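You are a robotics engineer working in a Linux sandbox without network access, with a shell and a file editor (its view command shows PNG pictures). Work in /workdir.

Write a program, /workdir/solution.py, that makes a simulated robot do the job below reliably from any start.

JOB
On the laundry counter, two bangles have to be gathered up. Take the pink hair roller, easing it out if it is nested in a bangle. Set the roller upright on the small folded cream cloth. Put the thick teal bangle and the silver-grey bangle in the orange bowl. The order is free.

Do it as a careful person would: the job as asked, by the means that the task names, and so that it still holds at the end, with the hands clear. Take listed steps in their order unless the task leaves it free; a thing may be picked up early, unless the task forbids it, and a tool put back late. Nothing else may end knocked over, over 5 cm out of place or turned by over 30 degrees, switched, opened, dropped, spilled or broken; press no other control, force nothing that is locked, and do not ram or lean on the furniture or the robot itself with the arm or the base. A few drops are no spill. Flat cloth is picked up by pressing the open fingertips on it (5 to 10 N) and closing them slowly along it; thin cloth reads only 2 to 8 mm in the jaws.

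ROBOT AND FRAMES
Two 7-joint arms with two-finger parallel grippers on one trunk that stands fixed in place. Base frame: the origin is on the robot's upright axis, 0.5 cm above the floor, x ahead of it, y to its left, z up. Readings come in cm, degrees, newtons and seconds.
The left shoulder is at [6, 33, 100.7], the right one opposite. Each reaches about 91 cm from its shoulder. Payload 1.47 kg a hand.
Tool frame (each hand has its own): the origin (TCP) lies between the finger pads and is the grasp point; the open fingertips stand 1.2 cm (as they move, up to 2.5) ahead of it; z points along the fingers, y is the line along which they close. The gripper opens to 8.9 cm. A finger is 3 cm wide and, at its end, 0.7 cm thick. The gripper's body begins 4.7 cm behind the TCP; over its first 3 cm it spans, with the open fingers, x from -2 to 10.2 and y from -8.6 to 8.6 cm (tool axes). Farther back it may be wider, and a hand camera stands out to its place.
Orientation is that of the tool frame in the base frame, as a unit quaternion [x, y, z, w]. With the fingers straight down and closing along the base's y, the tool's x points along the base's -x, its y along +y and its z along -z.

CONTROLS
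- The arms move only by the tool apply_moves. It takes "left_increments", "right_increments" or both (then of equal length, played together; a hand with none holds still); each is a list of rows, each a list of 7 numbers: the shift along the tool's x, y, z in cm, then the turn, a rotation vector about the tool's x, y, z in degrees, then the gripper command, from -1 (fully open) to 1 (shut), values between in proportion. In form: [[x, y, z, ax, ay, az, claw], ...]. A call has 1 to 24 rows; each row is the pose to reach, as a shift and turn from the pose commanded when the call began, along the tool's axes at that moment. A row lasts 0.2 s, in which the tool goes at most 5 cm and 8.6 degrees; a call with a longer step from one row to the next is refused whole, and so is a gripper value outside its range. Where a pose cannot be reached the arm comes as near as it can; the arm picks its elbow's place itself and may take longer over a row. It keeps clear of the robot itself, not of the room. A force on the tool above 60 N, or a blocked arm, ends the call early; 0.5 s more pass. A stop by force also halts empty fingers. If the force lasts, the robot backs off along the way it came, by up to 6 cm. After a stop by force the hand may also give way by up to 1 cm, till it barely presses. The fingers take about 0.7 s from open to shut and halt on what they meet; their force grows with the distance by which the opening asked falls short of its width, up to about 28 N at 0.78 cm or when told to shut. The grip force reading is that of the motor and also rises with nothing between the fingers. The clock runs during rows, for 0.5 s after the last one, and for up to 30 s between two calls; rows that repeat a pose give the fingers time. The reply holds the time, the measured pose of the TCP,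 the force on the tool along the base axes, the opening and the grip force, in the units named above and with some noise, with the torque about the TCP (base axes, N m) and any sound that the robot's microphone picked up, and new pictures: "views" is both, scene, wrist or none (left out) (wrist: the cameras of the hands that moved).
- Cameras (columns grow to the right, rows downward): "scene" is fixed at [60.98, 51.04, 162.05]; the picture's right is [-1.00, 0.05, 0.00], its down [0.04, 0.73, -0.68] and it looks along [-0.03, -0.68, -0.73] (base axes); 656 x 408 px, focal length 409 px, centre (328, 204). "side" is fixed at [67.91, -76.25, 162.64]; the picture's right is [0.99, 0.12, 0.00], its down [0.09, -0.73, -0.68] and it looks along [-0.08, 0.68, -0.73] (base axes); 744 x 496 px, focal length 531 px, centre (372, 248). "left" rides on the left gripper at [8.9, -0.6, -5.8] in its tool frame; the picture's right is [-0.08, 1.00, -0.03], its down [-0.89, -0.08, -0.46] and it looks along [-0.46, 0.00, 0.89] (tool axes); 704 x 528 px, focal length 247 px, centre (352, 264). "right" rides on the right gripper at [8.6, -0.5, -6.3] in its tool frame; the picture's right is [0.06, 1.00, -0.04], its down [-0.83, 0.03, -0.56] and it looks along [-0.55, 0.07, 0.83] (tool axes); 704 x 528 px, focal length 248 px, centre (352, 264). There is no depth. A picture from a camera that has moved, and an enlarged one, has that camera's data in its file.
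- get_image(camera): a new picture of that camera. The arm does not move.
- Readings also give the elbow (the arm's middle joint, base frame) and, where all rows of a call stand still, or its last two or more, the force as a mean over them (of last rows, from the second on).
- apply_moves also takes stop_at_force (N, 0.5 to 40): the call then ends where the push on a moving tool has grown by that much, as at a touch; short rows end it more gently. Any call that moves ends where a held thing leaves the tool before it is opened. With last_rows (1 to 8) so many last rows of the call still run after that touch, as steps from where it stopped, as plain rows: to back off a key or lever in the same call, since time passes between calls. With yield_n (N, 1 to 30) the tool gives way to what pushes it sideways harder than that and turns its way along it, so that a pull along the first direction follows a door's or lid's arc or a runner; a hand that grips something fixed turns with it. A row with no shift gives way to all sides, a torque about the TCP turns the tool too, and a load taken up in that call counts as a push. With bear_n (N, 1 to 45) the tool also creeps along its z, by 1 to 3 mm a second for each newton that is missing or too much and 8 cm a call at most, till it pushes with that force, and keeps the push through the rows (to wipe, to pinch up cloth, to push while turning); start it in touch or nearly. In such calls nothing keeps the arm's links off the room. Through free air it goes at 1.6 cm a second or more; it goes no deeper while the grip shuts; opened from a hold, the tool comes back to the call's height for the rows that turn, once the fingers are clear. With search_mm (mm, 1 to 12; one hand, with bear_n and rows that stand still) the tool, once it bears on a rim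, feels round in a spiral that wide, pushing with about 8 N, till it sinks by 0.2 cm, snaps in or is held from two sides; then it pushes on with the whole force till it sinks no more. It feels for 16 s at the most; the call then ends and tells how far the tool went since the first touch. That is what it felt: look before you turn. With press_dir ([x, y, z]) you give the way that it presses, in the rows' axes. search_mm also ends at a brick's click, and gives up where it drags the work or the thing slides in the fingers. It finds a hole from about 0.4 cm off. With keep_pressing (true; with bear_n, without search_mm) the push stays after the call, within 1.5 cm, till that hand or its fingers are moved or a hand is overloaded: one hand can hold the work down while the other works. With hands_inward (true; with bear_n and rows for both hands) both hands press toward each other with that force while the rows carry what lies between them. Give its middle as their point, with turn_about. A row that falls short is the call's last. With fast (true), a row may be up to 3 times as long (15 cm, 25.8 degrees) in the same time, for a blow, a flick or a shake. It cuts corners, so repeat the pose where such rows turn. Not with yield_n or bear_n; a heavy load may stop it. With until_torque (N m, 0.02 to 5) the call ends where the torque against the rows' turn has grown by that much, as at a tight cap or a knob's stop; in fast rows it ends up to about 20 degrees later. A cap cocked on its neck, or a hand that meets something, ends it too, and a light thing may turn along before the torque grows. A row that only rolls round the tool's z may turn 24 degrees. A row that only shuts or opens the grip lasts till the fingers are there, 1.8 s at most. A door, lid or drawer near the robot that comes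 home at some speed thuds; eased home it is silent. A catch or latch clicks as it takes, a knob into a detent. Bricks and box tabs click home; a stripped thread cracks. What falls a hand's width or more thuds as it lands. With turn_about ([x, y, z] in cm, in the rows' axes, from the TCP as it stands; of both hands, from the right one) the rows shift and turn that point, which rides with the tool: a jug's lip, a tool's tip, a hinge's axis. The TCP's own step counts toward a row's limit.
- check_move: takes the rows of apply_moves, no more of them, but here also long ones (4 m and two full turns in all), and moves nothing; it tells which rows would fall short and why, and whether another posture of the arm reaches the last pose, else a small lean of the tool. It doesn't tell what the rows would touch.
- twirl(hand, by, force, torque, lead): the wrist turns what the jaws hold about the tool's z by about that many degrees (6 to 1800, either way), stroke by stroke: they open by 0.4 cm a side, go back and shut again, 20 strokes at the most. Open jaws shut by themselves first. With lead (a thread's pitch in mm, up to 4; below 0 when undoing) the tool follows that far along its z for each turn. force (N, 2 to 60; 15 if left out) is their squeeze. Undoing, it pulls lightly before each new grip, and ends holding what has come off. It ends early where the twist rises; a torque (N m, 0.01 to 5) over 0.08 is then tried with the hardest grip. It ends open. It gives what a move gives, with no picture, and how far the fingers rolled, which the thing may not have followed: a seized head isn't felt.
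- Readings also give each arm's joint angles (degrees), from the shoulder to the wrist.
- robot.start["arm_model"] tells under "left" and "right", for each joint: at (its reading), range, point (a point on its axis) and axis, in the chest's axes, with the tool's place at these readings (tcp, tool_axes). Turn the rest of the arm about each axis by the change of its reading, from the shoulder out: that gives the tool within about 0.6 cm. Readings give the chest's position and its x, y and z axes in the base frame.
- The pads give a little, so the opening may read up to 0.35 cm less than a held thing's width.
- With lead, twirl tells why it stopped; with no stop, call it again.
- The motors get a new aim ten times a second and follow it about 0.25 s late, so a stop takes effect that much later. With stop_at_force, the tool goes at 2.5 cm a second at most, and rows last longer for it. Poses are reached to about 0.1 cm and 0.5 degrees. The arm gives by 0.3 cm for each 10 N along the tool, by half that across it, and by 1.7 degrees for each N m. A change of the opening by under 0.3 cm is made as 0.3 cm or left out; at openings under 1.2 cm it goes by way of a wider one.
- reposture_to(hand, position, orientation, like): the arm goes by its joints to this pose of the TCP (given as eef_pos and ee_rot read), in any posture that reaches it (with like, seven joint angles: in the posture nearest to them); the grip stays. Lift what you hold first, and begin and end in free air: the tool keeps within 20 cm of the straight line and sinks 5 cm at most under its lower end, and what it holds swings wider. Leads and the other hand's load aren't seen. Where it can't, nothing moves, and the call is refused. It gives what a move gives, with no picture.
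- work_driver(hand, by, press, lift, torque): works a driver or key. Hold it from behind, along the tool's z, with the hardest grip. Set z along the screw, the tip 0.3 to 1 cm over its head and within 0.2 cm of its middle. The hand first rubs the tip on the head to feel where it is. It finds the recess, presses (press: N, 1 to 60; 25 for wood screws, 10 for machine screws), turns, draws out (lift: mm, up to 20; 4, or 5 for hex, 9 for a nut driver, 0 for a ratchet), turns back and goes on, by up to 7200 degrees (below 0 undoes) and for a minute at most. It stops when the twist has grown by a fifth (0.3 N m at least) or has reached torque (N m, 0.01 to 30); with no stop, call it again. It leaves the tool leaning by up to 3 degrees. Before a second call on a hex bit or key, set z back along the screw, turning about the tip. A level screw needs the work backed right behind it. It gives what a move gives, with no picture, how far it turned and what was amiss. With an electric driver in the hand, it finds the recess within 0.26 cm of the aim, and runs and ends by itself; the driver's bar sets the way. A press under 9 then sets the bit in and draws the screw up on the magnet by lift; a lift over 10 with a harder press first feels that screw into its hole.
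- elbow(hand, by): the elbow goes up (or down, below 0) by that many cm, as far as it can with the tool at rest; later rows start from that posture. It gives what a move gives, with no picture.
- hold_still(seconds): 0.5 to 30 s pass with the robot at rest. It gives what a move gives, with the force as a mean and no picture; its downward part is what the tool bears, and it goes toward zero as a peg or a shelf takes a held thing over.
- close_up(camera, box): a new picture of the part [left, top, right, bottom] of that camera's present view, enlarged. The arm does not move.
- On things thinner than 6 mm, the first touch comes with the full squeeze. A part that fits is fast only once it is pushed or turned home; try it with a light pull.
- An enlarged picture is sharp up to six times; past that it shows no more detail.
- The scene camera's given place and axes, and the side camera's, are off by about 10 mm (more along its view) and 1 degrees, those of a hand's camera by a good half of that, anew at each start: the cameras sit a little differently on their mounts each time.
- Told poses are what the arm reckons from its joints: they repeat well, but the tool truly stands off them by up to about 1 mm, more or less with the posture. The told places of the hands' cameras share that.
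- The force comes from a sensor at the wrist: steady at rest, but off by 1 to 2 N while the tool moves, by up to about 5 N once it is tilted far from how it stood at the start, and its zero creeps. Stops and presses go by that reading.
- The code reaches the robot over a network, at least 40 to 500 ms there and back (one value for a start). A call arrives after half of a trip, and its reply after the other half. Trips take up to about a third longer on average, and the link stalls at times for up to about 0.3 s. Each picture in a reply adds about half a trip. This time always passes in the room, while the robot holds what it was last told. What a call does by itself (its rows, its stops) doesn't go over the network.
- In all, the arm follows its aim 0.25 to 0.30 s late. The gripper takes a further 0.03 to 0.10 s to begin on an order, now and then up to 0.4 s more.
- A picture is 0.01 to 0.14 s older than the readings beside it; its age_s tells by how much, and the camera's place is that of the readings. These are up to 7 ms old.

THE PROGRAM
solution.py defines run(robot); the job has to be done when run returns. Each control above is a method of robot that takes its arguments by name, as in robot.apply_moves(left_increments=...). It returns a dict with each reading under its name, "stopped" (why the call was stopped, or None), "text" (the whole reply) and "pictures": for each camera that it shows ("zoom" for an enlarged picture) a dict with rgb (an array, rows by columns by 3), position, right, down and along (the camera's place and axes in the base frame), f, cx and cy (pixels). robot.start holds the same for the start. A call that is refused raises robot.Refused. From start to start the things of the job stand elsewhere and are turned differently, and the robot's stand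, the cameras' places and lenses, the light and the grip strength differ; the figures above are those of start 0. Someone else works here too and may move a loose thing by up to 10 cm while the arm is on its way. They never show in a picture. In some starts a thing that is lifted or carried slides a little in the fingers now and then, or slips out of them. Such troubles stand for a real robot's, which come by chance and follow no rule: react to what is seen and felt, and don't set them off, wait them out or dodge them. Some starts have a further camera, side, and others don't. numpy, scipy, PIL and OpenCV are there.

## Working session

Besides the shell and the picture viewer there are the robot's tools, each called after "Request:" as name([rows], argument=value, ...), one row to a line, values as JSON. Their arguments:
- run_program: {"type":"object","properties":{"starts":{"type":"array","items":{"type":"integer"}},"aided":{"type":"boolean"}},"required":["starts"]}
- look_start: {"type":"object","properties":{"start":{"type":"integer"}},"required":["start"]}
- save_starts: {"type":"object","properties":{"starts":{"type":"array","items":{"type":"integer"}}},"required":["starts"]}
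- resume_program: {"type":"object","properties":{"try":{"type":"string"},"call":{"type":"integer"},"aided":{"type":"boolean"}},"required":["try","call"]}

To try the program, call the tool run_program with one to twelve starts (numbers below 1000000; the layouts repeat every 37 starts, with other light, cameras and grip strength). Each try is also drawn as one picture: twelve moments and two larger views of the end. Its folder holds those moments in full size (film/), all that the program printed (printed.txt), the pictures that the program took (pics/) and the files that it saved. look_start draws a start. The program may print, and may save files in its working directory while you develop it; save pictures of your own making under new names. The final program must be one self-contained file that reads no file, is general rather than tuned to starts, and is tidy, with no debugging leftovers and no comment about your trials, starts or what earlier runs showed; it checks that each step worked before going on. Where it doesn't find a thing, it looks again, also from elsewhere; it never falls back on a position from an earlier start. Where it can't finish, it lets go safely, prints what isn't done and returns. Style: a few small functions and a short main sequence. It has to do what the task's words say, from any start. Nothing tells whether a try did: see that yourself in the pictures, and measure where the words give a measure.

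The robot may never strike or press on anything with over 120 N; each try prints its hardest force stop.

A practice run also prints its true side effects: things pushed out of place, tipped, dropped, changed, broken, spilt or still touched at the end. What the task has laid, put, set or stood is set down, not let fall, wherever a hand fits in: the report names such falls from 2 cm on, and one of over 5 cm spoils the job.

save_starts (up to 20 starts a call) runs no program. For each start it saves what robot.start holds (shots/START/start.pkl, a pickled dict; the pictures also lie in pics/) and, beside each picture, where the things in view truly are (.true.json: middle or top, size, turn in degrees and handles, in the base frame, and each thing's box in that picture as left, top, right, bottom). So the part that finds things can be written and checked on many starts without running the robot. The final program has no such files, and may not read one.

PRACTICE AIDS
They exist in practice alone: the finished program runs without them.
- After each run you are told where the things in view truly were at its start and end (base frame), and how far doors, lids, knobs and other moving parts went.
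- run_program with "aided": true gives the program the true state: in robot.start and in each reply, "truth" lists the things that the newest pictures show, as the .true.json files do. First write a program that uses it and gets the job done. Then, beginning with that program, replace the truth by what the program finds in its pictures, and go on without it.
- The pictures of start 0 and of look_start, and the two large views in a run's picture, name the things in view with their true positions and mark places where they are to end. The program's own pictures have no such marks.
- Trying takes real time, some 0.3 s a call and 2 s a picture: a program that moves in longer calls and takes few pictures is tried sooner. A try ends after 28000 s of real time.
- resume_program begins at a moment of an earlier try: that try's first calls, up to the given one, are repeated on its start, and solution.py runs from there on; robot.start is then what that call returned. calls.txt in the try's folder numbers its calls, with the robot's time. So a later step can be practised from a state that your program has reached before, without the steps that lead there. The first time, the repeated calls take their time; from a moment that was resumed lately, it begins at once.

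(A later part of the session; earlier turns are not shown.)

Request:
run_program(starts=[7400,7401,7402,7403,7404,7405,7406,7407,7408,7409,7410,7411])

```text
start 7400: the program ran to its end; ended at 232 s after 83 calls; force stops 0; side effects: none; picture: runs/025_start7400/film.png
truly, at the start (base frame, cm): hair roller middle [72.5, -38.5, 86.8], turned -171.0 degrees; polishing cloth middle [65.2, 13.9, 84.5], turned -89.0 degrees; bangle middle [72.5, -38.5, 84.6], turned -171.0 degrees; drip bowl middle [87.6, -28.5, 88.3], turned 8.0 degrees; bangle middle [58.7, -41.9, 84.4], turned 110.0 degrees
truly, at the end (base frame, cm): hair roller middle [64.9, 13.9, 88.0], turned -128.0 degrees; polishing cloth middle [65.2, 14.0, 84.5], turned -90.0 degrees; bangle middle [88.1, -27.8, 85.0], turned -161.0 degrees; drip bowl middle [87.6, -28.5, 88.3], turned 8.0 degrees; bangle middle [88.3, -27.1, 86.1], turned 117.0 degrees
truly, parts that move: hand steamer steam switch slides from 0 (shut) to 13 (open) mm: 0 at the start, 0 to 0 on the way, 0 at the end; stain spray trigger turns from 0 (shut) to 20 (open) degrees: -0 at the start, -0 to -0 on the way, -0 at the end
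The hair roller is upright on the cloth.
The teal bangle is in the bowl.
The silver bangle is in the bowl.

start 7401: the program ran to its end; ended at 898 s after 470 calls; force stops 0; side effects: roller tipped; picture: runs/025_start7401/film.png
truly, at the start (base frame, cm): hair roller middle [64.5, -13.1, 98.7], turned 14.0 degrees; polishing cloth middle [82.2, 19.1, 96.2], turned -84.0 degrees; bangle middle [65.2, -12.9, 96.4], turned 22.0 degrees; drip bowl middle [81.5, -22.5, 100.4], turned -67.0 degrees; bangle middle [64.7, -39.1, 96.0], turned 43.0 degrees
truly, at the end (base frame, cm): hair roller middle [70.9, 5.0, 97.2], turned 50.0 degrees; polishing cloth middle [82.2, 19.1, 96.2], turned -84.0 degrees; bangle middle [82.4, -21.4, 96.7], turned 32.0 degrees; drip bowl middle [81.5, -22.4, 100.4], turned -67.0 degrees; bangle middle [82.9, -20.9, 98.0], turned 79.0 degrees
truly, parts that move: tumble dryer water tank slides from 0 (shut) to 216 (open) mm: 0 at the start, 0 to 0 on the way, 0 at the end; tumble dryer program dial turns from 0 (shut) to 315 (open) degrees: -0 at the start, -0 to -0 on the way, -0 at the end; washing machine soap drawer slides from 0 (shut) to 216 (open) mm: 0 at the start, 0 to 0 on the way, 0 at the end; hand steamer steam switch slides from 0 (shut) to 15 (open) mm: 0 at the start, 0 to 0 on the way, 0 at the end; stain spray trigger turns from 0 (shut) to 20 (open) degrees: -0 at the start, -0 to -0 on the way, -0 at the end
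Trouble: the left hand was stopped: stopped in row 13 (left hand): the held thing left the tool; the commanded pose is now the measured one
Trouble: the hair roller has not been found
Trouble: the hair roller has not been found
Trouble: the hair roller has not been found
Trouble: the hair roller has not been found
Trouble: the hair roller has not been found
Trouble: the hair roller has not been found
Trouble: the hair roller has not been found
Trouble: the hair roller has not been found
Trouble: the hair roller has not been found
Trouble: the hair roller has not been found
Trouble: the hair roller has not been found
Trouble: the hair roller has not been found
Trouble: the hair roller has not been found
Trouble: the hair roller has not been found
Trouble: the hair roller has not been found
NOT DONE: the hair roller has not been seen upright on the cloth.
The teal bangle is in the bowl.
The silver bangle is in the bowl.

start 7402: the program ran to its end; ended at 266 s after 102 calls; force stops 0; side effects: none; picture: runs/025_start7402/film.png
truly, at the start (base frame, cm): hair roller middle [58.5, -26.7, 97.1], turned -18.0 degrees; polishing cloth middle [83.6, 10.2, 94.6], turned 70.0 degrees; bangle middle [58.4, -27.3, 94.7], turned -15.0 degrees; drip bowl middle [77.2, -27.7, 98.8], turned -104.0 degrees; bangle middle [60.5, -39.0, 94.5], turned -78.0 degrees; tumble dryer program dial middle [54.9, -2.0, 82.9], turned to -0.0 degrees (shut 0.0, open 315.0)
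truly, at the end (base frame, cm): hair roller middle [83.4, 10.1, 98.4], turned 34.0 degrees; polishing cloth middle [83.6, 10.2, 94.6], turned 70.0 degrees; bangle middle [78.4, -26.5, 95.1], turned 6.0 degrees; drip bowl middle [77.2, -27.7, 98.8], turned -105.0 degrees; bangle middle [78.2, -26.0, 96.4], turned -49.0 degrees; stain brush middle [55.9, -57.2, 95.8], turned -53.0 degrees
truly, parts that move: tumble dryer program dial turns from 0 (shut) to 315 (open) degrees: -0 at the start, -0 to -0 on the way, -0 at the end; tumble dryer water tank slides from 0 (shut) to 213 (open) mm: 0 at the start, 0 to 0 on the way, 0 at the end; hand steamer steam switch slides from 0 (shut) to 15 (open) mm: 0 at the start, 0 to 0 on the way, 0 at the end; stain spray trigger turns from 0 (shut) to 20 (open) degrees: -0 at the start, -0 to -0 on the way, -0 at the end
Trouble: the hair roller or the bowl does not show where it was
Trouble: the hair roller or the bowl does not show where it was
The hair roller is upright on the cloth.
The teal bangle is in the bowl.
The silver bangle is in the bowl.

start 7403: the program ran to its end; ended at 211 s after 83 calls; force stops 0; side effects: none; picture: runs/025_start7403/film.png
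truly, at the start (base frame, cm): hair roller middle [41.1, 44.2, 97.0], turned -101.0 degrees; polishing cloth middle [18.9, 63.6, 94.4], turned -78.0 degrees; bangle middle [41.3, 44.1, 94.5], turned -110.0 degrees; drip bowl middle [55.8, 59.8, 98.6], turned 40.0 degrees; bangle middle [68.1, 26.7, 94.3], turned -14.0 degrees
truly, at the end (base frame, cm): hair roller middle [18.9, 63.4, 98.2], turned -51.0 degrees; polishing cloth middle [18.9, 63.6, 94.4], turned -78.0 degrees; bangle middle [57.5, 59.2, 94.9], turned -89.0 degrees; drip bowl middle [55.8, 59.8, 98.6], turned 40.0 degrees; bangle middle [56.1, 61.9, 95.8], turned 27.0 degrees; tumble dryer water tank middle [23.9, 64.4, 81.9], slid to 0.0 (shut 0.0, open 21.3); flannel middle [6.9, 93.6, 94.1], its own corners [[5.5, 113.9, 94.1], [-12.8, 93.1, 94.1], [7.9, 74.3, 94.1], [26.3, 95.1, 94.1]], 100% lying open
truly, parts that move: tumble dryer water tank slides from 0 (shut) to 213 (open) mm: 0 at the start, 0 to 0 on the way, 0 at the end; tumble dryer program dial turns from 0 (shut) to 315 (open) degrees: -0 at the start, -0 to -0 on the way, -0 at the end; hand steamer steam switch slides from 0 (shut) to 15 (open) mm: 0 at the start, 0 to 0 on the way, 0 at the end; tumble dryer power button slides from 0 (shut) to 2 (open) mm: -0 at the start, -0 to -0 on the way, -0 at the end; tumble dryer start button slides from 0 (shut) to 2 (open) mm: -0 at the start, -0 to -0 on the way, -0 at the end; washing machine soap drawer slides from 0 (shut) to 213 (open) mm: 0 at the start, 0 to 0 on the way, 0 at the end; washing machine program dial turns from 0 (shut) to 315 (open) degrees: -0 at the start, -0 to -0 on the way, -0 at the end; stain spray trigger turns from 0 (shut) to 20 (open) degrees: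 -0 at the start, -0 to -0 on the way, -0 at the end
The hair roller is upright on the cloth.
The teal bangle is in the bowl.
The silver bangle is in the bowl.

start 7404: the program ran to its end; ended at 204 s after 84 calls; force stops 0; side effects: none; picture: runs/025_start7404/film.png
truly, at the start (base frame, cm): hair roller middle [67.0, 2.8, 93.7], turned 73.0 degrees; polishing cloth middle [63.6, 24.3, 91.2], turned -171.0 degrees; bangle middle [66.5, 2.4, 91.4], turned 77.0 degrees; drip bowl middle [76.5, -28.7, 95.3], turned 81.0 degrees; bangle middle [59.6, -35.6, 91.1], turned 120.0 degrees
truly, at the end (base frame, cm): hair roller middle [63.5, 24.2, 95.0], turned 91.0 degrees; polishing cloth middle [63.6, 24.3, 91.2], turned -171.0 degrees; bangle middle [78.0, -27.5, 91.8], turned 78.0 degrees; drip bowl middle [76.5, -28.7, 95.3], turned 81.0 degrees; bangle middle [74.9, -30.6, 92.4], turned 104.0 degrees
truly, parts that move: tumble dryer program dial turns from 0 (shut) to 315 (open) degrees: -0 at the start, -0 to -0 on the way, -0 at the end; hand steamer steam switch slides from 0 (shut) to 15 (open) mm: 0 at the start, 0 to 0 on the way, 0 at the end; stain spray trigger turns from 0 (shut) to 20 (open) degrees: -0 at the start, -0 to -0 on the way, -0 at the end
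The hair roller is upright on the cloth.
The teal bangle is in the bowl.
The silver bangle is in the bowl.

start 7405: the program ran to its end; ended at 223 s after 83 calls; force stops 0; side effects: none; picture: runs/025_start7405/film.png
truly, at the start (base frame, cm): hair roller middle [58.9, 8.1, 83.1], turned -45.0 degrees; polishing cloth middle [68.5, 26.8, 80.8], turned -13.0 degrees; bangle middle [58.9, 8.1, 80.9], turned -45.0 degrees; drip bowl middle [73.3, 1.3, 84.5], turned -88.0 degrees; bangle middle [69.3, -22.6, 80.8], turned -43.0 degrees
truly, at the end (base frame, cm): hair roller middle [68.3, 26.7, 84.2], turned -26.0 degrees; polishing cloth middle [68.5, 26.8, 80.8], turned -13.0 degrees; bangle middle [73.4, 1.2, 81.3], turned -24.0 degrees; drip bowl middle [73.3, 1.3, 84.5], turned -88.0 degrees; bangle middle [73.0, 3.4, 82.1], turned -25.0 degrees
truly, parts that move: laundry chest duster drawer slides from 0 (shut) to 363 (open) mm: 25.2 at the start, 25.2 to 25.2 on the way, 25.2 at the end
The hair roller is upright on the cloth.
The teal bangle is in the bowl.
The silver bangle is in the bowl.

start 7406: the program ran to its end; ended at 243 s after 96 calls; force stops 0; side effects: none; picture: runs/025_start7406/film.png
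truly, at the start (base frame, cm): hair roller middle [68.7, -12.6, 85.0], turned -92.0 degrees; polishing cloth middle [65.4, 10.0, 82.7], turned -20.0 degrees; bangle middle [68.7, -12.6, 82.8], turned -92.0 degrees; drip bowl middle [91.1, -14.3, 86.4], turned 13.0 degrees; bangle middle [62.6, -35.0, 82.7], turned -13.0 degrees
truly, at the end (base frame, cm): hair roller middle [65.4, 10.1, 86.1], turned -84.0 degrees; polishing cloth middle [65.4, 10.0, 82.8], turned -20.0 degrees; bangle middle [88.7, -14.0, 83.2], turned -100.0 degrees; drip bowl middle [87.5, -14.1, 86.4], turned 16.0 degrees; bangle middle [88.7, -13.9, 84.3], turned -9.0 degrees
truly, parts that move: hand steamer steam switch slides from 0 (shut) to 13 (open) mm: 0 at the start, 0 to 0 on the way, 0 at the end; stain spray trigger turns from 0 (shut) to 20 (open) degrees: -0 at the start, -0 to -0 on the way, -0 at the end
The hair roller is upright on the cloth.
The teal bangle is in the bowl.
The silver bangle is in the bowl.

start 7407: the program ran to its end; ended at 237 s after 86 calls; force stops 0; side effects: none; picture: runs/025_start7407/film.png
truly, at the start (base frame, cm): hair roller middle [63.5, 8.6, 94.1], turned -89.0 degrees; polishing cloth middle [78.8, 31.4, 91.6], turned -42.0 degrees; bangle middle [64.0, 8.7, 91.7], turned -83.0 degrees; drip bowl middle [83.7, -13.6, 95.7], turned -163.0 degrees; bangle middle [79.0, -30.1, 91.5], turned 169.0 degrees
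truly, at the end (base frame, cm): hair roller middle [78.6, 31.3, 95.3], turned -66.0 degrees; polishing cloth middle [78.8, 31.4, 91.6], turned -42.0 degrees; bangle middle [84.6, -12.4, 92.1], turned -71.0 degrees; drip bowl middle [83.8, -13.4, 95.7], turned -163.0 degrees; bangle middle [84.7, -11.2, 93.4], turned -161.0 degrees
truly, parts that move: tumble dryer water tank slides from 0 (shut) to 208 (open) mm: 0 at the start, 0 to 0 on the way, 0 at the end; tumble dryer program dial turns from 0 (shut) to 315 (open) degrees: -0 at the start, -0 to -0 on the way, -0 at the end; hand steamer steam switch slides from 0 (shut) to 15 (open) mm: 0 at the start, 0 to 0 on the way, 0 at the end; stain spray trigger turns from 0 (shut) to 20 (open) degrees: -0 at the start, -0 to -0 on the way, -0 at the end
The hair roller is upright on the cloth.
The teal bangle is in the bowl.
The silver bangle is in the bowl.

start 7408: the program ran to its end; ended at 975 s after 476 calls; force stops 0; side effects: roller tipped; picture: runs/025_start7408/film.png
truly, at the start (base frame, cm): hair roller middle [65.2, -19.5, 86.9], turned -65.0 degrees; polishing cloth middle [67.7, 27.7, 84.7], turned 129.0 degrees; bangle middle [65.2, -19.5, 84.7], turned -65.0 degrees; drip bowl middle [85.0, -25.6, 88.4], turned 101.0 degrees; bangle middle [80.3, -9.4, 84.6], turned 93.0 degrees
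truly, at the end (base frame, cm): hair roller middle [63.8, 3.3, 85.6], turned -126.0 degrees; polishing cloth middle [67.7, 27.7, 84.7], turned 129.0 degrees; bangle middle [85.5, -24.9, 85.1], turned -42.0 degrees; drip bowl middle [85.0, -25.6, 88.4], turned 101.0 degrees; bangle middle [83.0, -26.7, 85.8], turned 37.0 degrees
Trouble: the left hand was stopped: stopped in row 14 (left hand): the held thing left the tool; the commanded pose is now the measured one
Trouble: the hair roller has not been found
Trouble: the hair roller has not been found
Trouble: the hair roller has not been found
Trouble: the hair roller has not been found
Trouble: the hair roller has not been found
Trouble: the hair roller has not been found
Trouble: the hair roller has not been found
Trouble: the hair roller has not been found
Trouble: the hair roller has not been found
Trouble: the hair roller has not been found
Trouble: the hair roller has not been found
Trouble: the hair roller has not been found
Trouble: the hair roller has not been found
Trouble: the hair roller has not been found
Trouble: the hair roller has not been found
NOT DONE: the hair roller has not been seen upright on the cloth.
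The teal bangle is in the bowl.
The silver bangle is in the bowl.

start 7409: the program ran to its end; ended at 206 s after 85 calls; force stops 0; side effects: none; picture: runs/025_start7409/film.png
truly, at the start (base frame, cm): hair roller middle [61.6, 3.5, 88.3], turned -1.0 degrees; polishing cloth middle [61.7, 15.9, 86.0], turned -72.0 degrees; bangle middle [61.6, 3.5, 86.1], turned -1.0 degrees; drip bowl middle [81.2, -14.3, 89.8], turned 24.0 degrees; bangle middle [79.5, -36.2, 85.9], turned -143.0 degrees
truly, at the end (base frame, cm): hair roller middle [61.6, 16.0, 89.4], turned 10.0 degrees; polishing cloth middle [61.7, 15.9, 86.0], turned -72.0 degrees; bangle middle [81.4, -13.3, 86.5], turned 2.0 degrees; drip bowl middle [81.2, -14.3, 89.8], turned 24.0 degrees; bangle middle [81.4, -12.1, 87.6], turned -131.0 degrees
truly, parts that move: stain spray trigger turns from 0 (shut) to 20 (open) degrees: -0 at the start, -0 to -0 on the way, -0 at the end; tumble dryer program dial turns from 0 (shut) to 315 (open) degrees: -0 at the start, -0 to -0 on the way, -0 at the end; tumble dryer water tank slides from 0 (shut) to 193 (open) mm: 0 at the start, 0 to 0 on the way, 0 at the end; hand steamer steam switch slides from 0 (shut) to 13 (open) mm: 0 at the start, 0 to 0 on the way, 0 at the end; washing machine soap drawer slides from 0 (shut) to 193 (open) mm: 0 at the start, 0 to 0 on the way, 0 at the end
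The hair roller is upright on the cloth.
The teal bangle is in the bowl.
The silver bangle is in the bowl.

start 7410: the program ran to its end; ended at 230 s after 85 calls; force stops 0; side effects: none; picture: runs/025_start7410/film.png
truly, at the start (base frame, cm): hair roller middle [60.3, -7.7, 84.3], turned -77.0 degrees; polishing cloth middle [66.0, 16.3, 82.1], turned 32.0 degrees; bangle middle [60.3, -7.7, 82.1], turned -77.0 degrees; drip bowl middle [77.8, -8.6, 85.7], turned 86.0 degrees; bangle middle [62.1, -25.9, 82.0], turned -114.0 degrees
truly, at the end (base frame, cm): hair roller middle [65.8, 16.4, 85.4], turned -56.0 degrees; polishing cloth middle [66.0, 16.3, 82.1], turned 32.0 degrees; bangle middle [77.7, -7.8, 82.5], turned -67.0 degrees; drip bowl middle [77.8, -8.6, 85.7], turned 86.0 degrees; bangle middle [78.7, -9.5, 83.4], turned -114.0 degrees
truly, parts that move: hand steamer steam switch slides from 0 (shut) to 13 (open) mm: 0 at the start, 0 to 0 on the way, 0 at the end
The hair roller is upright on the cloth.
The teal bangle is in the bowl.
The silver bangle is in the bowl.

start 7411: the program ran to its end; ended at 218 s after 84 calls; force stops 0; side effects: none; picture: runs/025_start7411/film.png
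truly, at the start (base frame, cm): hair roller middle [68.1, 11.5, 94.0], turned 84.0 degrees; polishing cloth middle [55.7, 28.2, 91.5], turned 109.0 degrees; bangle middle [68.0, 11.3, 91.6], turned 93.0 degrees; drip bowl middle [78.4, -12.9, 95.6], turned 168.0 degrees; bangle middle [59.8, -26.0, 91.4], turned 151.0 degrees
truly, at the end (base frame, cm): hair roller middle [55.4, 28.2, 95.2], turned 97.0 degrees; polishing cloth middle [55.7, 28.2, 91.5], turned 109.0 degrees; bangle middle [79.2, -11.3, 92.0], turned 96.0 degrees; drip bowl middle [78.4, -12.9, 95.6], turned 168.0 degrees; bangle middle [76.4, -11.5, 92.9], turned -167.0 degrees
truly, parts that move: tumble dryer program dial turns from 0 (shut) to 315 (open) degrees: -0 at the start, -0 to -0 on the way, -0 at the end; hand steamer steam switch slides from 0 (shut) to 14 (open) mm: 0 at the start, 0 to 0 on the way, 0 at the end
The hair roller is upright on the cloth.
The teal bangle is in the bowl.
The silver bangle is in the bowl.
```

```bash
cd /workdir/dev; ls bak2 bak3; grep -n -i "lying\|fallen\|roller_axis\|upend" bak2/*.py | cut -c1-200
```

```text
bak2:
dbg.py
motion.py
plan.py
scene.py
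task.py
vision.py

bak3:
motion.py
plan.py
scene.py
task.py
vision.py
bak2/dbg.py:42:    p, q, x = old(self, name, views, *a); tr('  search', name if x is UP else 'fallen', len(views), where(), p, 'score %.2f' % q, 'err', err(name, p), '' if x is UP else x); LOG[-1]['us
bak2/plan.py:37:def roller_load(scene, lean, fallen):
bak2/plan.py:39:    grip = [-1.4 * np.sign(lean), 0, 0.3] if fallen else [-0.6 * np.sin(np.radians(lean)), 0, -0.5]
bak2/plan.py:61:def plan_fallen(scene, hand, foot, load, lean):
bak2/plan.py:63:    yaw = np.degrees(np.arctan2(scene.roller_axis[1], scene.roller_axis[0]))
bak2/plan.py:70:    fallen, plans = scene.roller_axis is not UP, []
bak2/plan.py:71:    leans = np.r_[-60:-34:5, 40:71:5] if fallen else np.r_[20:66:5]
bak2/plan.py:73:        load = roller_load(scene, lean, fallen)
bak2/plan.py:74:        plan = (plan_fallen if fallen else plan_upright)(scene, hand, scene.place("roller"), load, lean)
bak2/plan.py:76:        plan.load, plan.lean, plan.width, plan.by_touch = load, lean, 2 * ROLLER_RADIUS * scene.scale, fallen
bak2/scene.py:12:        self.z, self.scale, self.roller_axis = None, None, UP
bak2/scene.py:47:                found.append((place, score.max(), fallen_axis(top, place) if rate is fallen_score else UP))
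bak2/scene.py:55:            self.roller_axis = axis if name == "roller" else self.roller_axis
bak2/scene.py:95:        return self.on_cloth(self.place("roller")) and self.roller_axis is UP
bak2/task.py:85:        plan, planned, bowl, axis = planner(), scene.place(name), scene.place("bowl"), scene.roller_axis
bak2/task.py:96:        steady = level_distance(scene.places["bowl"], bowl) < 1 and abs(axis @ scene.roller_axis) > 0.99
bak2/task.py:155:        scene.places[name], scene.roller_axis = scene.cloth_top(), UP
bak2/vision.py:261:def fallen_score(top, scale):
bak2/vision.py:267:def fallen_axis(top, place):
bak2/vision.py:286:LOOKS = {"cloth": [(0.9, cloth_score)], "roller": [(ROLLER_HEIGHT, roller_score), (ROLLER_RADIUS, fallen_score)],
```

View /workdir/runs/025_start7401/film.png

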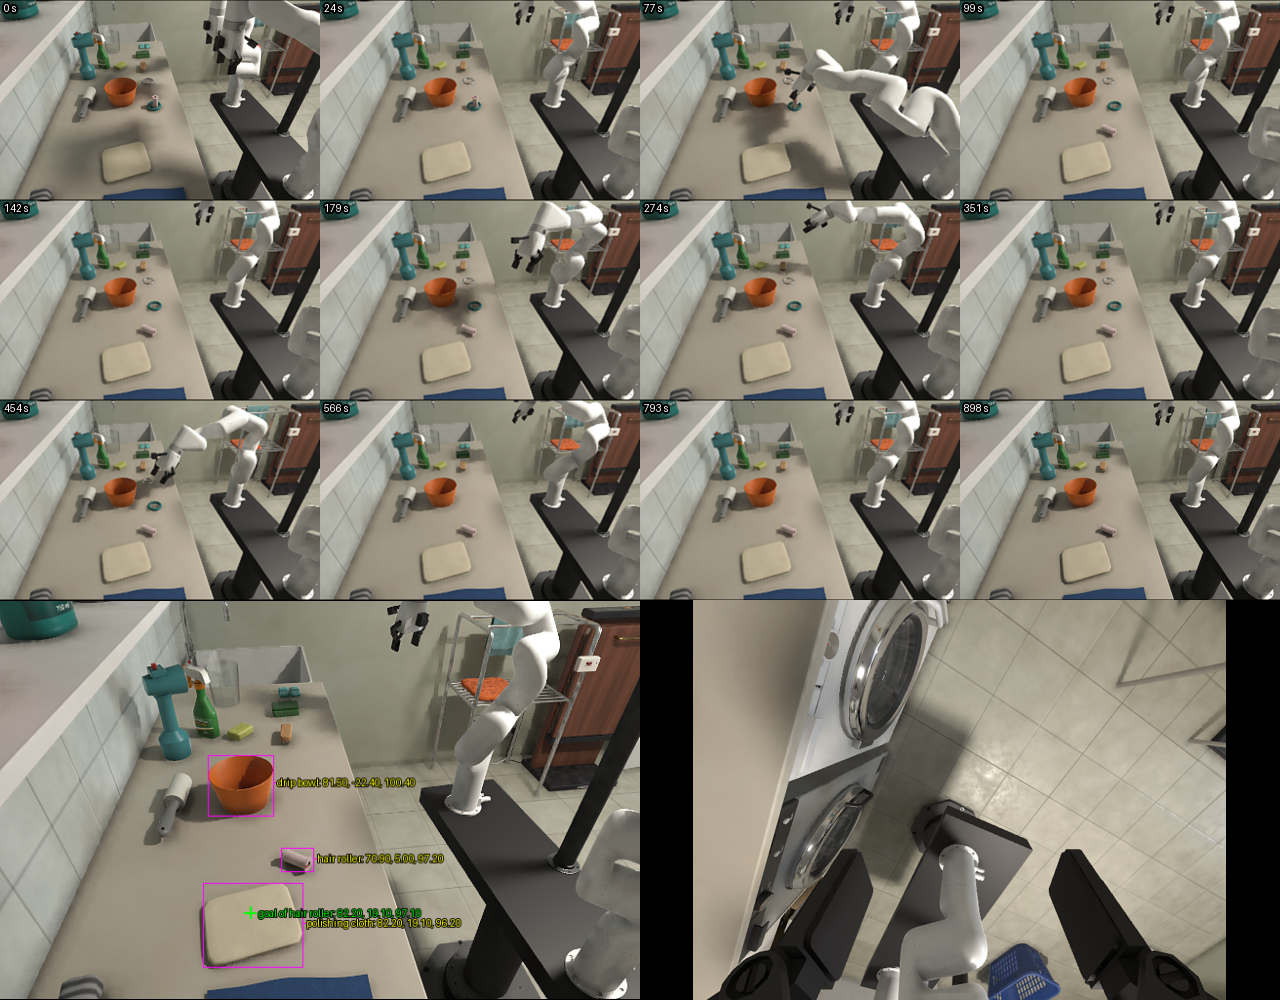

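```bash
cd /workdir/dev; sed -n 36,80p bak2/plan.py; sed -n 261,273p bak2/vision.py; sed -n 28,72p bak2/scene.py; sed -n '/^def grasp/,/^def let_go/p;/^def take/,/^def set_down/p' bak2/task.py | head -50; ls -d ../runs/012* ../runs/011*; for d in ../runs/012*; do echo $d; grep "plan roller\|plan cloth\|TROUBLE\|search fallen" $d/trace.txt | cut -c1-120 | head -12; done; cat data.py
```

```text
def roller_load(scene, lean, fallen):
    """Points in the tool frame on the roller, held by its upper end with the fingers at a lean from its axis."""
    grip = [-1.4 * np.sign(lean), 0, 0.3] if fallen else [-0.6 * np.sin(np.radians(lean)), 0, -0.5]
    ends = np.vstack([circle(ROLLER_RADIUS), circle(ROLLER_RADIUS) - ROLLER_HEIGHT * UP])
    return (scene.scale * ends - grip) @ orient(0, lean)


def plan_hold(scene, hand, middle, load, turns, opening):
    """The best of some turns of the hand for holding the roller with its middle at a point."""
    posts = scene.posts(without="roller")
    return cheapest(plan_visit(hand, posts, middle - axes @ load.mean(0), axes, opening, 2.8, scene.rim + 9)
                    for axes in turns)


def plan_upright(scene, hand, foot, load, lean):
    """How to hold the roller as it stands at foot."""
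    swings = np.arange(-90, 91, 5) if lean > 0 else np.r_[-150:-59:5, 60:151:5]
    turns = [orient(hand.bearing(foot) + swing, lean) for swing in swings]
    plan = plan_hold(scene, hand, foot + ROLLER_HEIGHT * scene.scale / 2 * UP, load, turns, 4.8)
    if hand.taken and plan.cost < np.inf and lean > 0:
        plan.hover = plan.near
    return plan


def plan_fallen(scene, hand, foot, load, lean):
    """How to hold the roller by either end as it lies at foot."""
    yaw = np.degrees(np.arctan2(scene.roller_axis[1], scene.roller_axis[0]))
    turns = [orient(yaw + swing, lean - 90 * np.sign(lean)) for swing in (0, 180)]
    turns = [axes for axes in turns if heading(hand.bearing(foot) - 90) @ axes[:, 1] > -0.8]
    return plan_hold(scene, hand, foot + ROLLER_RADIUS * scene.scale * UP, load, turns, 5.6)


def plan_roller_move(scene):
    fallen, plans = scene.roller_axis is not UP, []
    leans = np.r_[-60:-34:5, 40:71:5] if fallen else np.r_[20:66:5]
    for hand, lean in itertools.product(scene.hands, leans):
        load = roller_load(scene, lean, fallen)
        plan = (plan_fallen if fallen else plan_upright)(scene, hand, scene.place("roller"), load, lean)
        plan.cost += plan_upright(scene, hand, scene.cloth_top(), load, lean).cost + abs(abs(lean) - 28) / 25
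        plan.load, plan.lean, plan.width, plan.by_touch = load, lean, 2 * ROLLER_RADIUS * scene.scale, fallen
        plans.append(plan)
    return cheapest(plans)


def fallen_score(top, scale):
    """On its side, the roller is a pink patch of about its own size."""
    core, inside, around = (top.mean(pinkness(top), *scale * np.array(ring)) for ring in ((-1, 1.2), (-1, 3.3), (4.2, 5.5)))
    return (2 * core * (inside - 2 * around)).clip(0)


def fallen_axis(top, place):
    offsets = (top.grid - place) @ [1, 1j, 0]
    return heading(np.angle(np.sum(offsets[(pinkness(top) > 0.7) & (np.abs(offsets) < 4.5)] ** 2), deg=True) / 2)


def cloth_score(top, scale):
    """The cloth is a rounded rectangle of about the counter's colour that darkens towards its outline."""
        for name in LOOKS:
            self.accept(name, *self.search(name, views, WORK_AREA, 0.25, self.mistaken), least=0.4)
        self.stale = False

    def search(self, name, views, area, step, mistaken=()):
        """The likeliest place of a thing, in an area of the counter or on the cloth, with its score and its axis."""
        planes, found = [(area, self.z)], []
        if name != "cloth" and "cloth" in self.places:
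            planes.append(((self.cloth_top() - 14, self.cloth_top() + 14), self.cloth_top()[2]))
        unlikely = [((0, 0), 40), (self.place("bowl"), 7)] + [(at, 3) for other, at in mistaken if other == name]
        for height, rate in LOOKS[name]:
            for corners, z in planes:
                top = TopView(views, *corners, step, z + height * self.scale)
                if name in self.places:
                    top.needed = np.where(level_distance(top.grid, self.places[name]) < 1.6, 0.4, top.needed)
                score = rate(top, self.scale) * (name == "cloth" or self.on_cloth(top.grid, 8) == (z > self.z))
                for place, radius in unlikely:
                    score[level_distance(top.grid, place) < radius] *= 0.3
                place = np.r_[top.peak(score)[:2], z]
                found.append((place, score.max(), fallen_axis(top, place) if rate is fallen_score else UP))
            if likeliest(found)[1] > SURE:
                break
        return likeliest(found)

    def accept(self, name, place, score, axis=UP, least=SURE):
        if score > least:
            self.places[name] = place[:3]
            self.roller_axis = axis if name == "roller" else self.roller_axis
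        return score > least

    def holder(self):
        return next((hand for hand in self.hands if hand.taken), None)

    def place(self, name):
        if name not in self.places:
            self.stale = True
            raise Trouble(f"the {NAMES[name]} has not been found")
        return self.places[name]

    def spot(self, name, view):
        """Looks for a thing around its known place; if it shows, updates that place and returns True."""
        old = self.place(name)
        if name == "bowl":
            guesses = [old] + [old + 7 * heading(yaw) for yaw in range(0, 360, 90)]
            fits = [fit_bowl([view], np.r_[guess, self.scale], 2) for guess in guesses]
def grasp(scene, name, planner):
    """Shuts a hand on a thing and returns the plan that it went by."""
    plan = approach(scene, name, planner)
    hand = plan.hand
    hand.tried.append(plan)
    hand.grip(plan.opening, 2)
    hand.move(plan.near, stop_at_force=5)
    view, known = hand.look(), dict(scene.places)
    scene.spot("bowl", view)
    if not scene.spot(name, view) or scene.shift_since(known) > 0.9:
        raise Trouble(f"the {NAMES[name]} or the bowl has moved")
    if not plan.by_touch:
        hand.move(plan.at, step=0.5, stop_at_force=4)
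    elif not hand.touch(plan.at - 1.6 * UP) or hand.at[2] > plan.at[2] + 0.3 * (1 + plan.width):
        raise Trouble(f"the fingers did not meet the counter at the {NAMES[name]}")
    plan.at = hand.at
    hand.grip(0)
    if not max(plan.width - 0.6, 0.1) < hand.opening < plan.width + 0.9:
        raise Trouble(f"the grip missed the {NAMES[name]}")
    return plan


def take(scene, name, planner):
def take(scene, name, planner):
    """Picks a thing up and returns the hand that holds it."""
    """Picks a thing up and returns the hand that holds it."""
    plan = grasp(scene, name, planner)
    plan = grasp(scene, name, planner)
    plan.hand.taken = plan
    plan.hand.taken = plan
    del scene.places[name]
    del scene.places[name]
    plan.hand.move(plan.near, step=0.5)
    plan.hand.move(plan.near, step=0.5)
    return plan.hand
    return plan.hand




def set_down(hand, plan, slack):
def set_down(hand, plan, slack):
    """Lowers what a hand holds till it touches or is slack under the plan's pose, lets go of it and leaves."""
    hand.move(plan.near, stop_at_force=4)
    if hand.opening < EMPTY:
        raise Trouble(f"the {hand.side} hand has lost its load")
    hand.touch(plan.at - slack * UP)
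    hand.taken = None
    hand.grip(plan.opening)
    hand.move(plan.near, step=0.6)
../runs/011_start2019
../runs/011_start2023
../runs/011_start2024
../runs/011_start2025
../runs/011_start2027
../runs/011_start2028
../runs/012_start2020
../runs/012_start2021
../runs/012_start2022
../runs/012_start2026
../runs/012_start2030
../runs/012_start2032
../runs/012_start2020
  plan roller left cost 0.3 tilt 30 turn -0 roll -0 [66.87 19.9  88.96]
  TROUBLE dropping roller
  TROUBLE test drop
  TROUBLE the hair roller has not been found
  search fallen 12 survey [76.73 20.49 83.84] score 1.19 err [0.03 0.09] [0.96 0.29 0.  ]
  search fallen 1 take/approach [76.82 20.53 83.84] score 1.03 err [0.12 0.13] [0.96 0.28 0.  ]
  plan roller left cost 1.6 tilt 55 turn 28 roll -0 [73.83 19.62 86.74]
  search fallen 1 take [76.81 20.56 83.84] score 1.00 err [0.11 0.16] [0.96 0.28 0.  ]
  plan cloth left cost 1.3 tilt 35 turn -30 roll -180 [85.63 22.64 90.92]
  search fallen 1  [87.38 21.84 84.97] score 0.94 err [ 0.78 -0.06] [ 0.99 -0.13  0.  ]
  TROUBLE the roller does not stand on the cloth
  search fallen 1 take/approach [87.23 21.8  84.97] score 0.94 err [ 0.63 -0.1 ] [ 0.99 -0.16  0.  ]
../runs/012_start2021
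  plan roller left cost 0.1 tilt 30 turn 0 roll -0 [50.42  2.1  90.21]
  TROUBLE dropping roller
  TROUBLE test drop
  TROUBLE the hair roller has not been found
  search fallen 12 survey [60.93 21.65 85.06] score 0.75 err [-0.07 -0.05] [ 0.82 -0.57  0.  ]
  search fallen 1 take/approach [61.04 21.51 85.06] score 0.73 err [ 0.04 -0.19] [ 0.83 -0.56  0.  ]
  plan roller left cost 0.7 tilt 55 turn -24 roll -0 [58.42 23.31 88.  ]
  search fallen 1 take [60.97 21.47 85.06] score 0.78 err [-0.03 -0.23] [ 0.83 -0.56  0.  ]
  plan cloth left cost 0.4 tilt 35 turn 111 roll -180 [63.94 31.18 92.29]
  search fallen 1  [64.12 33.64 86.21] score 0.82 err [1.02 0.24] [0.98 0.2  0.  ]
  TROUBLE the roller does not stand on the cloth
  search fallen 1 take/approach [64.18 33.55 86.21] score 0.80 err [1.08 0.15] [0.99 0.17 0.  ]
../runs/012_start2022
  plan roller left cost 0.2 tilt 25 turn -30 roll -0 [32.05 50.42 96.14]
  TROUBLE dropping roller
  TROUBLE test drop
  TROUBLE the hair roller has not been found
  search fallen 12 survey [30.68 54.69 90.55] score 1.01 err [-0.22 -0.01] [0.97 0.23 0.  ]
  search fallen 1 take/approach [30.43 54.57 90.55] score 0.92 err [-0.47 -0.13] [0.97 0.25 0.  ]
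  search fallen 1 take/approach [16.89 52.1  90.55] score 0.96 err [-14.01  -2.6 ] [0.72 0.69 0.  ]
  search fallen 1 take/approach [28.78 54.37 90.55] score 0.80 err [-2.12 -0.33] [ 0.97 -0.23  0.  ]
  search fallen 1 take/approach [30.2  54.57 90.55] score 1.02 err [-0.7  -0.13] [0.99 0.13 0.  ]
  TROUBLE there is no clear way to the hair roller
  search fallen 1 take/approach [29.76 54.41 90.55] score 0.80 err [-1.14 -0.29] [0.98 0.22 0.  ]
  search fallen 1 take/approach [29.99 54.46 90.55] score 0.81 err [-0.91 -0.24] [0.98 0.22 0.  ]
../runs/012_start2026
  plan roller left cost 0.1 tilt 30 turn 0 roll -0 [ 42.5   32.33 101.78]
  TROUBLE dropping roller
  TROUBLE test drop
  TROUBLE the hair roller has not been found
  plan roller left cost 0.1 tilt 30 turn 0 roll -0 [ 52.42  45.84 101.67]
  plan cloth left cost 0.0 tilt 30 turn -0 roll -0 [ 57.48  59.61 102.96]
../runs/012_start2030
  plan roller left cost 0.1 tilt 30 turn -0 roll -0 [59.74 15.68 89.2 ]
  TROUBLE dropping roller
  TROUBLE test drop
  TROUBLE the hair roller has not been found
  search fallen 12 survey [70.8  15.48 85.15] score 0.80 err [-0.   -0.12] [ 0.88 -0.48  0.  ]
  search fallen 1 take/approach [71.06 15.59 85.15] score 0.77 err [ 0.26 -0.01] [ 0.88 -0.48  0.  ]
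  plan roller left cost 1.2 tilt 55 turn -14 roll -0 [68.29 17.1  88.08]
  search fallen 1 take [70.64 15.41 85.15] score 0.65 err [-0.16 -0.19] [ 0.89 -0.45  0.  ]
  TROUBLE the fingers did not meet the counter at the hair roller
  search fallen 1 take/approach [70.8  15.7  85.15] score 0.60 err [0.  0.1] [ 0.88 -0.48  0.  ]
  plan roller left cost 2.1 tilt 30 turn -12 roll -0 [67.98 17.11 88.08]
  search fallen 1 take [70.32 15.87 85.15] score 0.75 err [-0.48  0.27] [ 0.87 -0.49  0.  ]
../runs/012_start2032
  plan roller right cost 0.1 tilt 30 turn 0 roll -0 [ 80.   -30.82  98.78]
  TROUBLE dropping roller
  TROUBLE test drop
  TROUBLE the hair roller has not been found
  plan roller right cost 0.1 tilt 30 turn 0 roll -0 [ 74.56 -13.81  98.69]
  plan cloth right cost -0.0 tilt 30 turn -0 roll -0 [65.46  8.43 99.94]
import json,glob,cv2,numpy as np,os
def load_run(d):
    L=json.load(open(d+'/log.json'))
    f=[x for x in sorted(glob.glob(d+'/pics/*.png')) if not os.path.basename(x).startswith('000')]
    for e,x in zip(L,f):
        e['file']=x; e['at']=np.array(e['at']); e['axes']=np.array(e['axes'])
        e['cam']={k:np.array(v) if isinstance(v,list) else v for k,v in e['cam'].items()}
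    return L[:len(f)]
def pic(e):
    return dict(e['cam'],rgb=cv2.imread(e['file'])[...,::-1].copy())
```

```bash
cd /workdir/dev; ls; wc -l *.py
```

```text
aided.py
bak1
bak2
bak3
base0.py
brief.sh
build.sh
calib.pkl
calib0.py
calib1.py
calib2.py
cfg.py
common.py
data.py
dbg.py
drop.py
ed.py
ev_bowl.py
ev_cal.py
ev_cloth2.py
ev_find.py
ev_parts.py
ev_plan.py
ev_rivals.py
falls.py
handshape.py
layouts.pkl
m1.jpg
m2.jpg
m3.jpg
m_cloth.jpg
m_roller.jpg
m_silver.jpg
matches.pkl
mk_cloth.py
mk_cloth2.py
mk_roller.py
mk_silver.py
mk_silver2.py
mont.py
motion.py
motion_aided.py
mount.pkl
mount_sift.pkl
off.py
ortho0.py
plan.py
reach.py
resume.py
scene.py
scene0.py
show.py
slide.py
stats.py
sum.py
t.py
task.py
undefined.py
upset.txt
vision.py
vision_old.py
vision_v1.py
   221 aided.py
    36 base0.py
    42 calib0.py
    29 calib1.py
    29 calib2.py
     1 cfg.py
    19 common.py
    10 data.py
    70 dbg.py
    20 drop.py
     9 ed.py
    16 ev_bowl.py
     7 ev_cal.py
    19 ev_cloth2.py
    23 ev_find.py
    28 ev_parts.py
    73 ev_plan.py
    15 ev_rivals.py
     8 falls.py
    30 handshape.py
    14 mk_cloth.py
    16 mk_cloth2.py
    18 mk_roller.py
    10 mk_silver.py
    10 mk_silver2.py
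    15 mont.py
   180 motion.py
   100 motion_aided.py
    27 off.py
    28 ortho0.py
   147 plan.py
    52 reach.py
     8 resume.py
   115 scene.py
    21 scene0.py
     8 show.py
    16 slide.py
    25 stats.py
    21 sum.py
    12 t.py
   254 task.py
    15 undefined.py
   276 vision.py
   237 vision_old.py
   264 vision_v1.py
  2594 total
```

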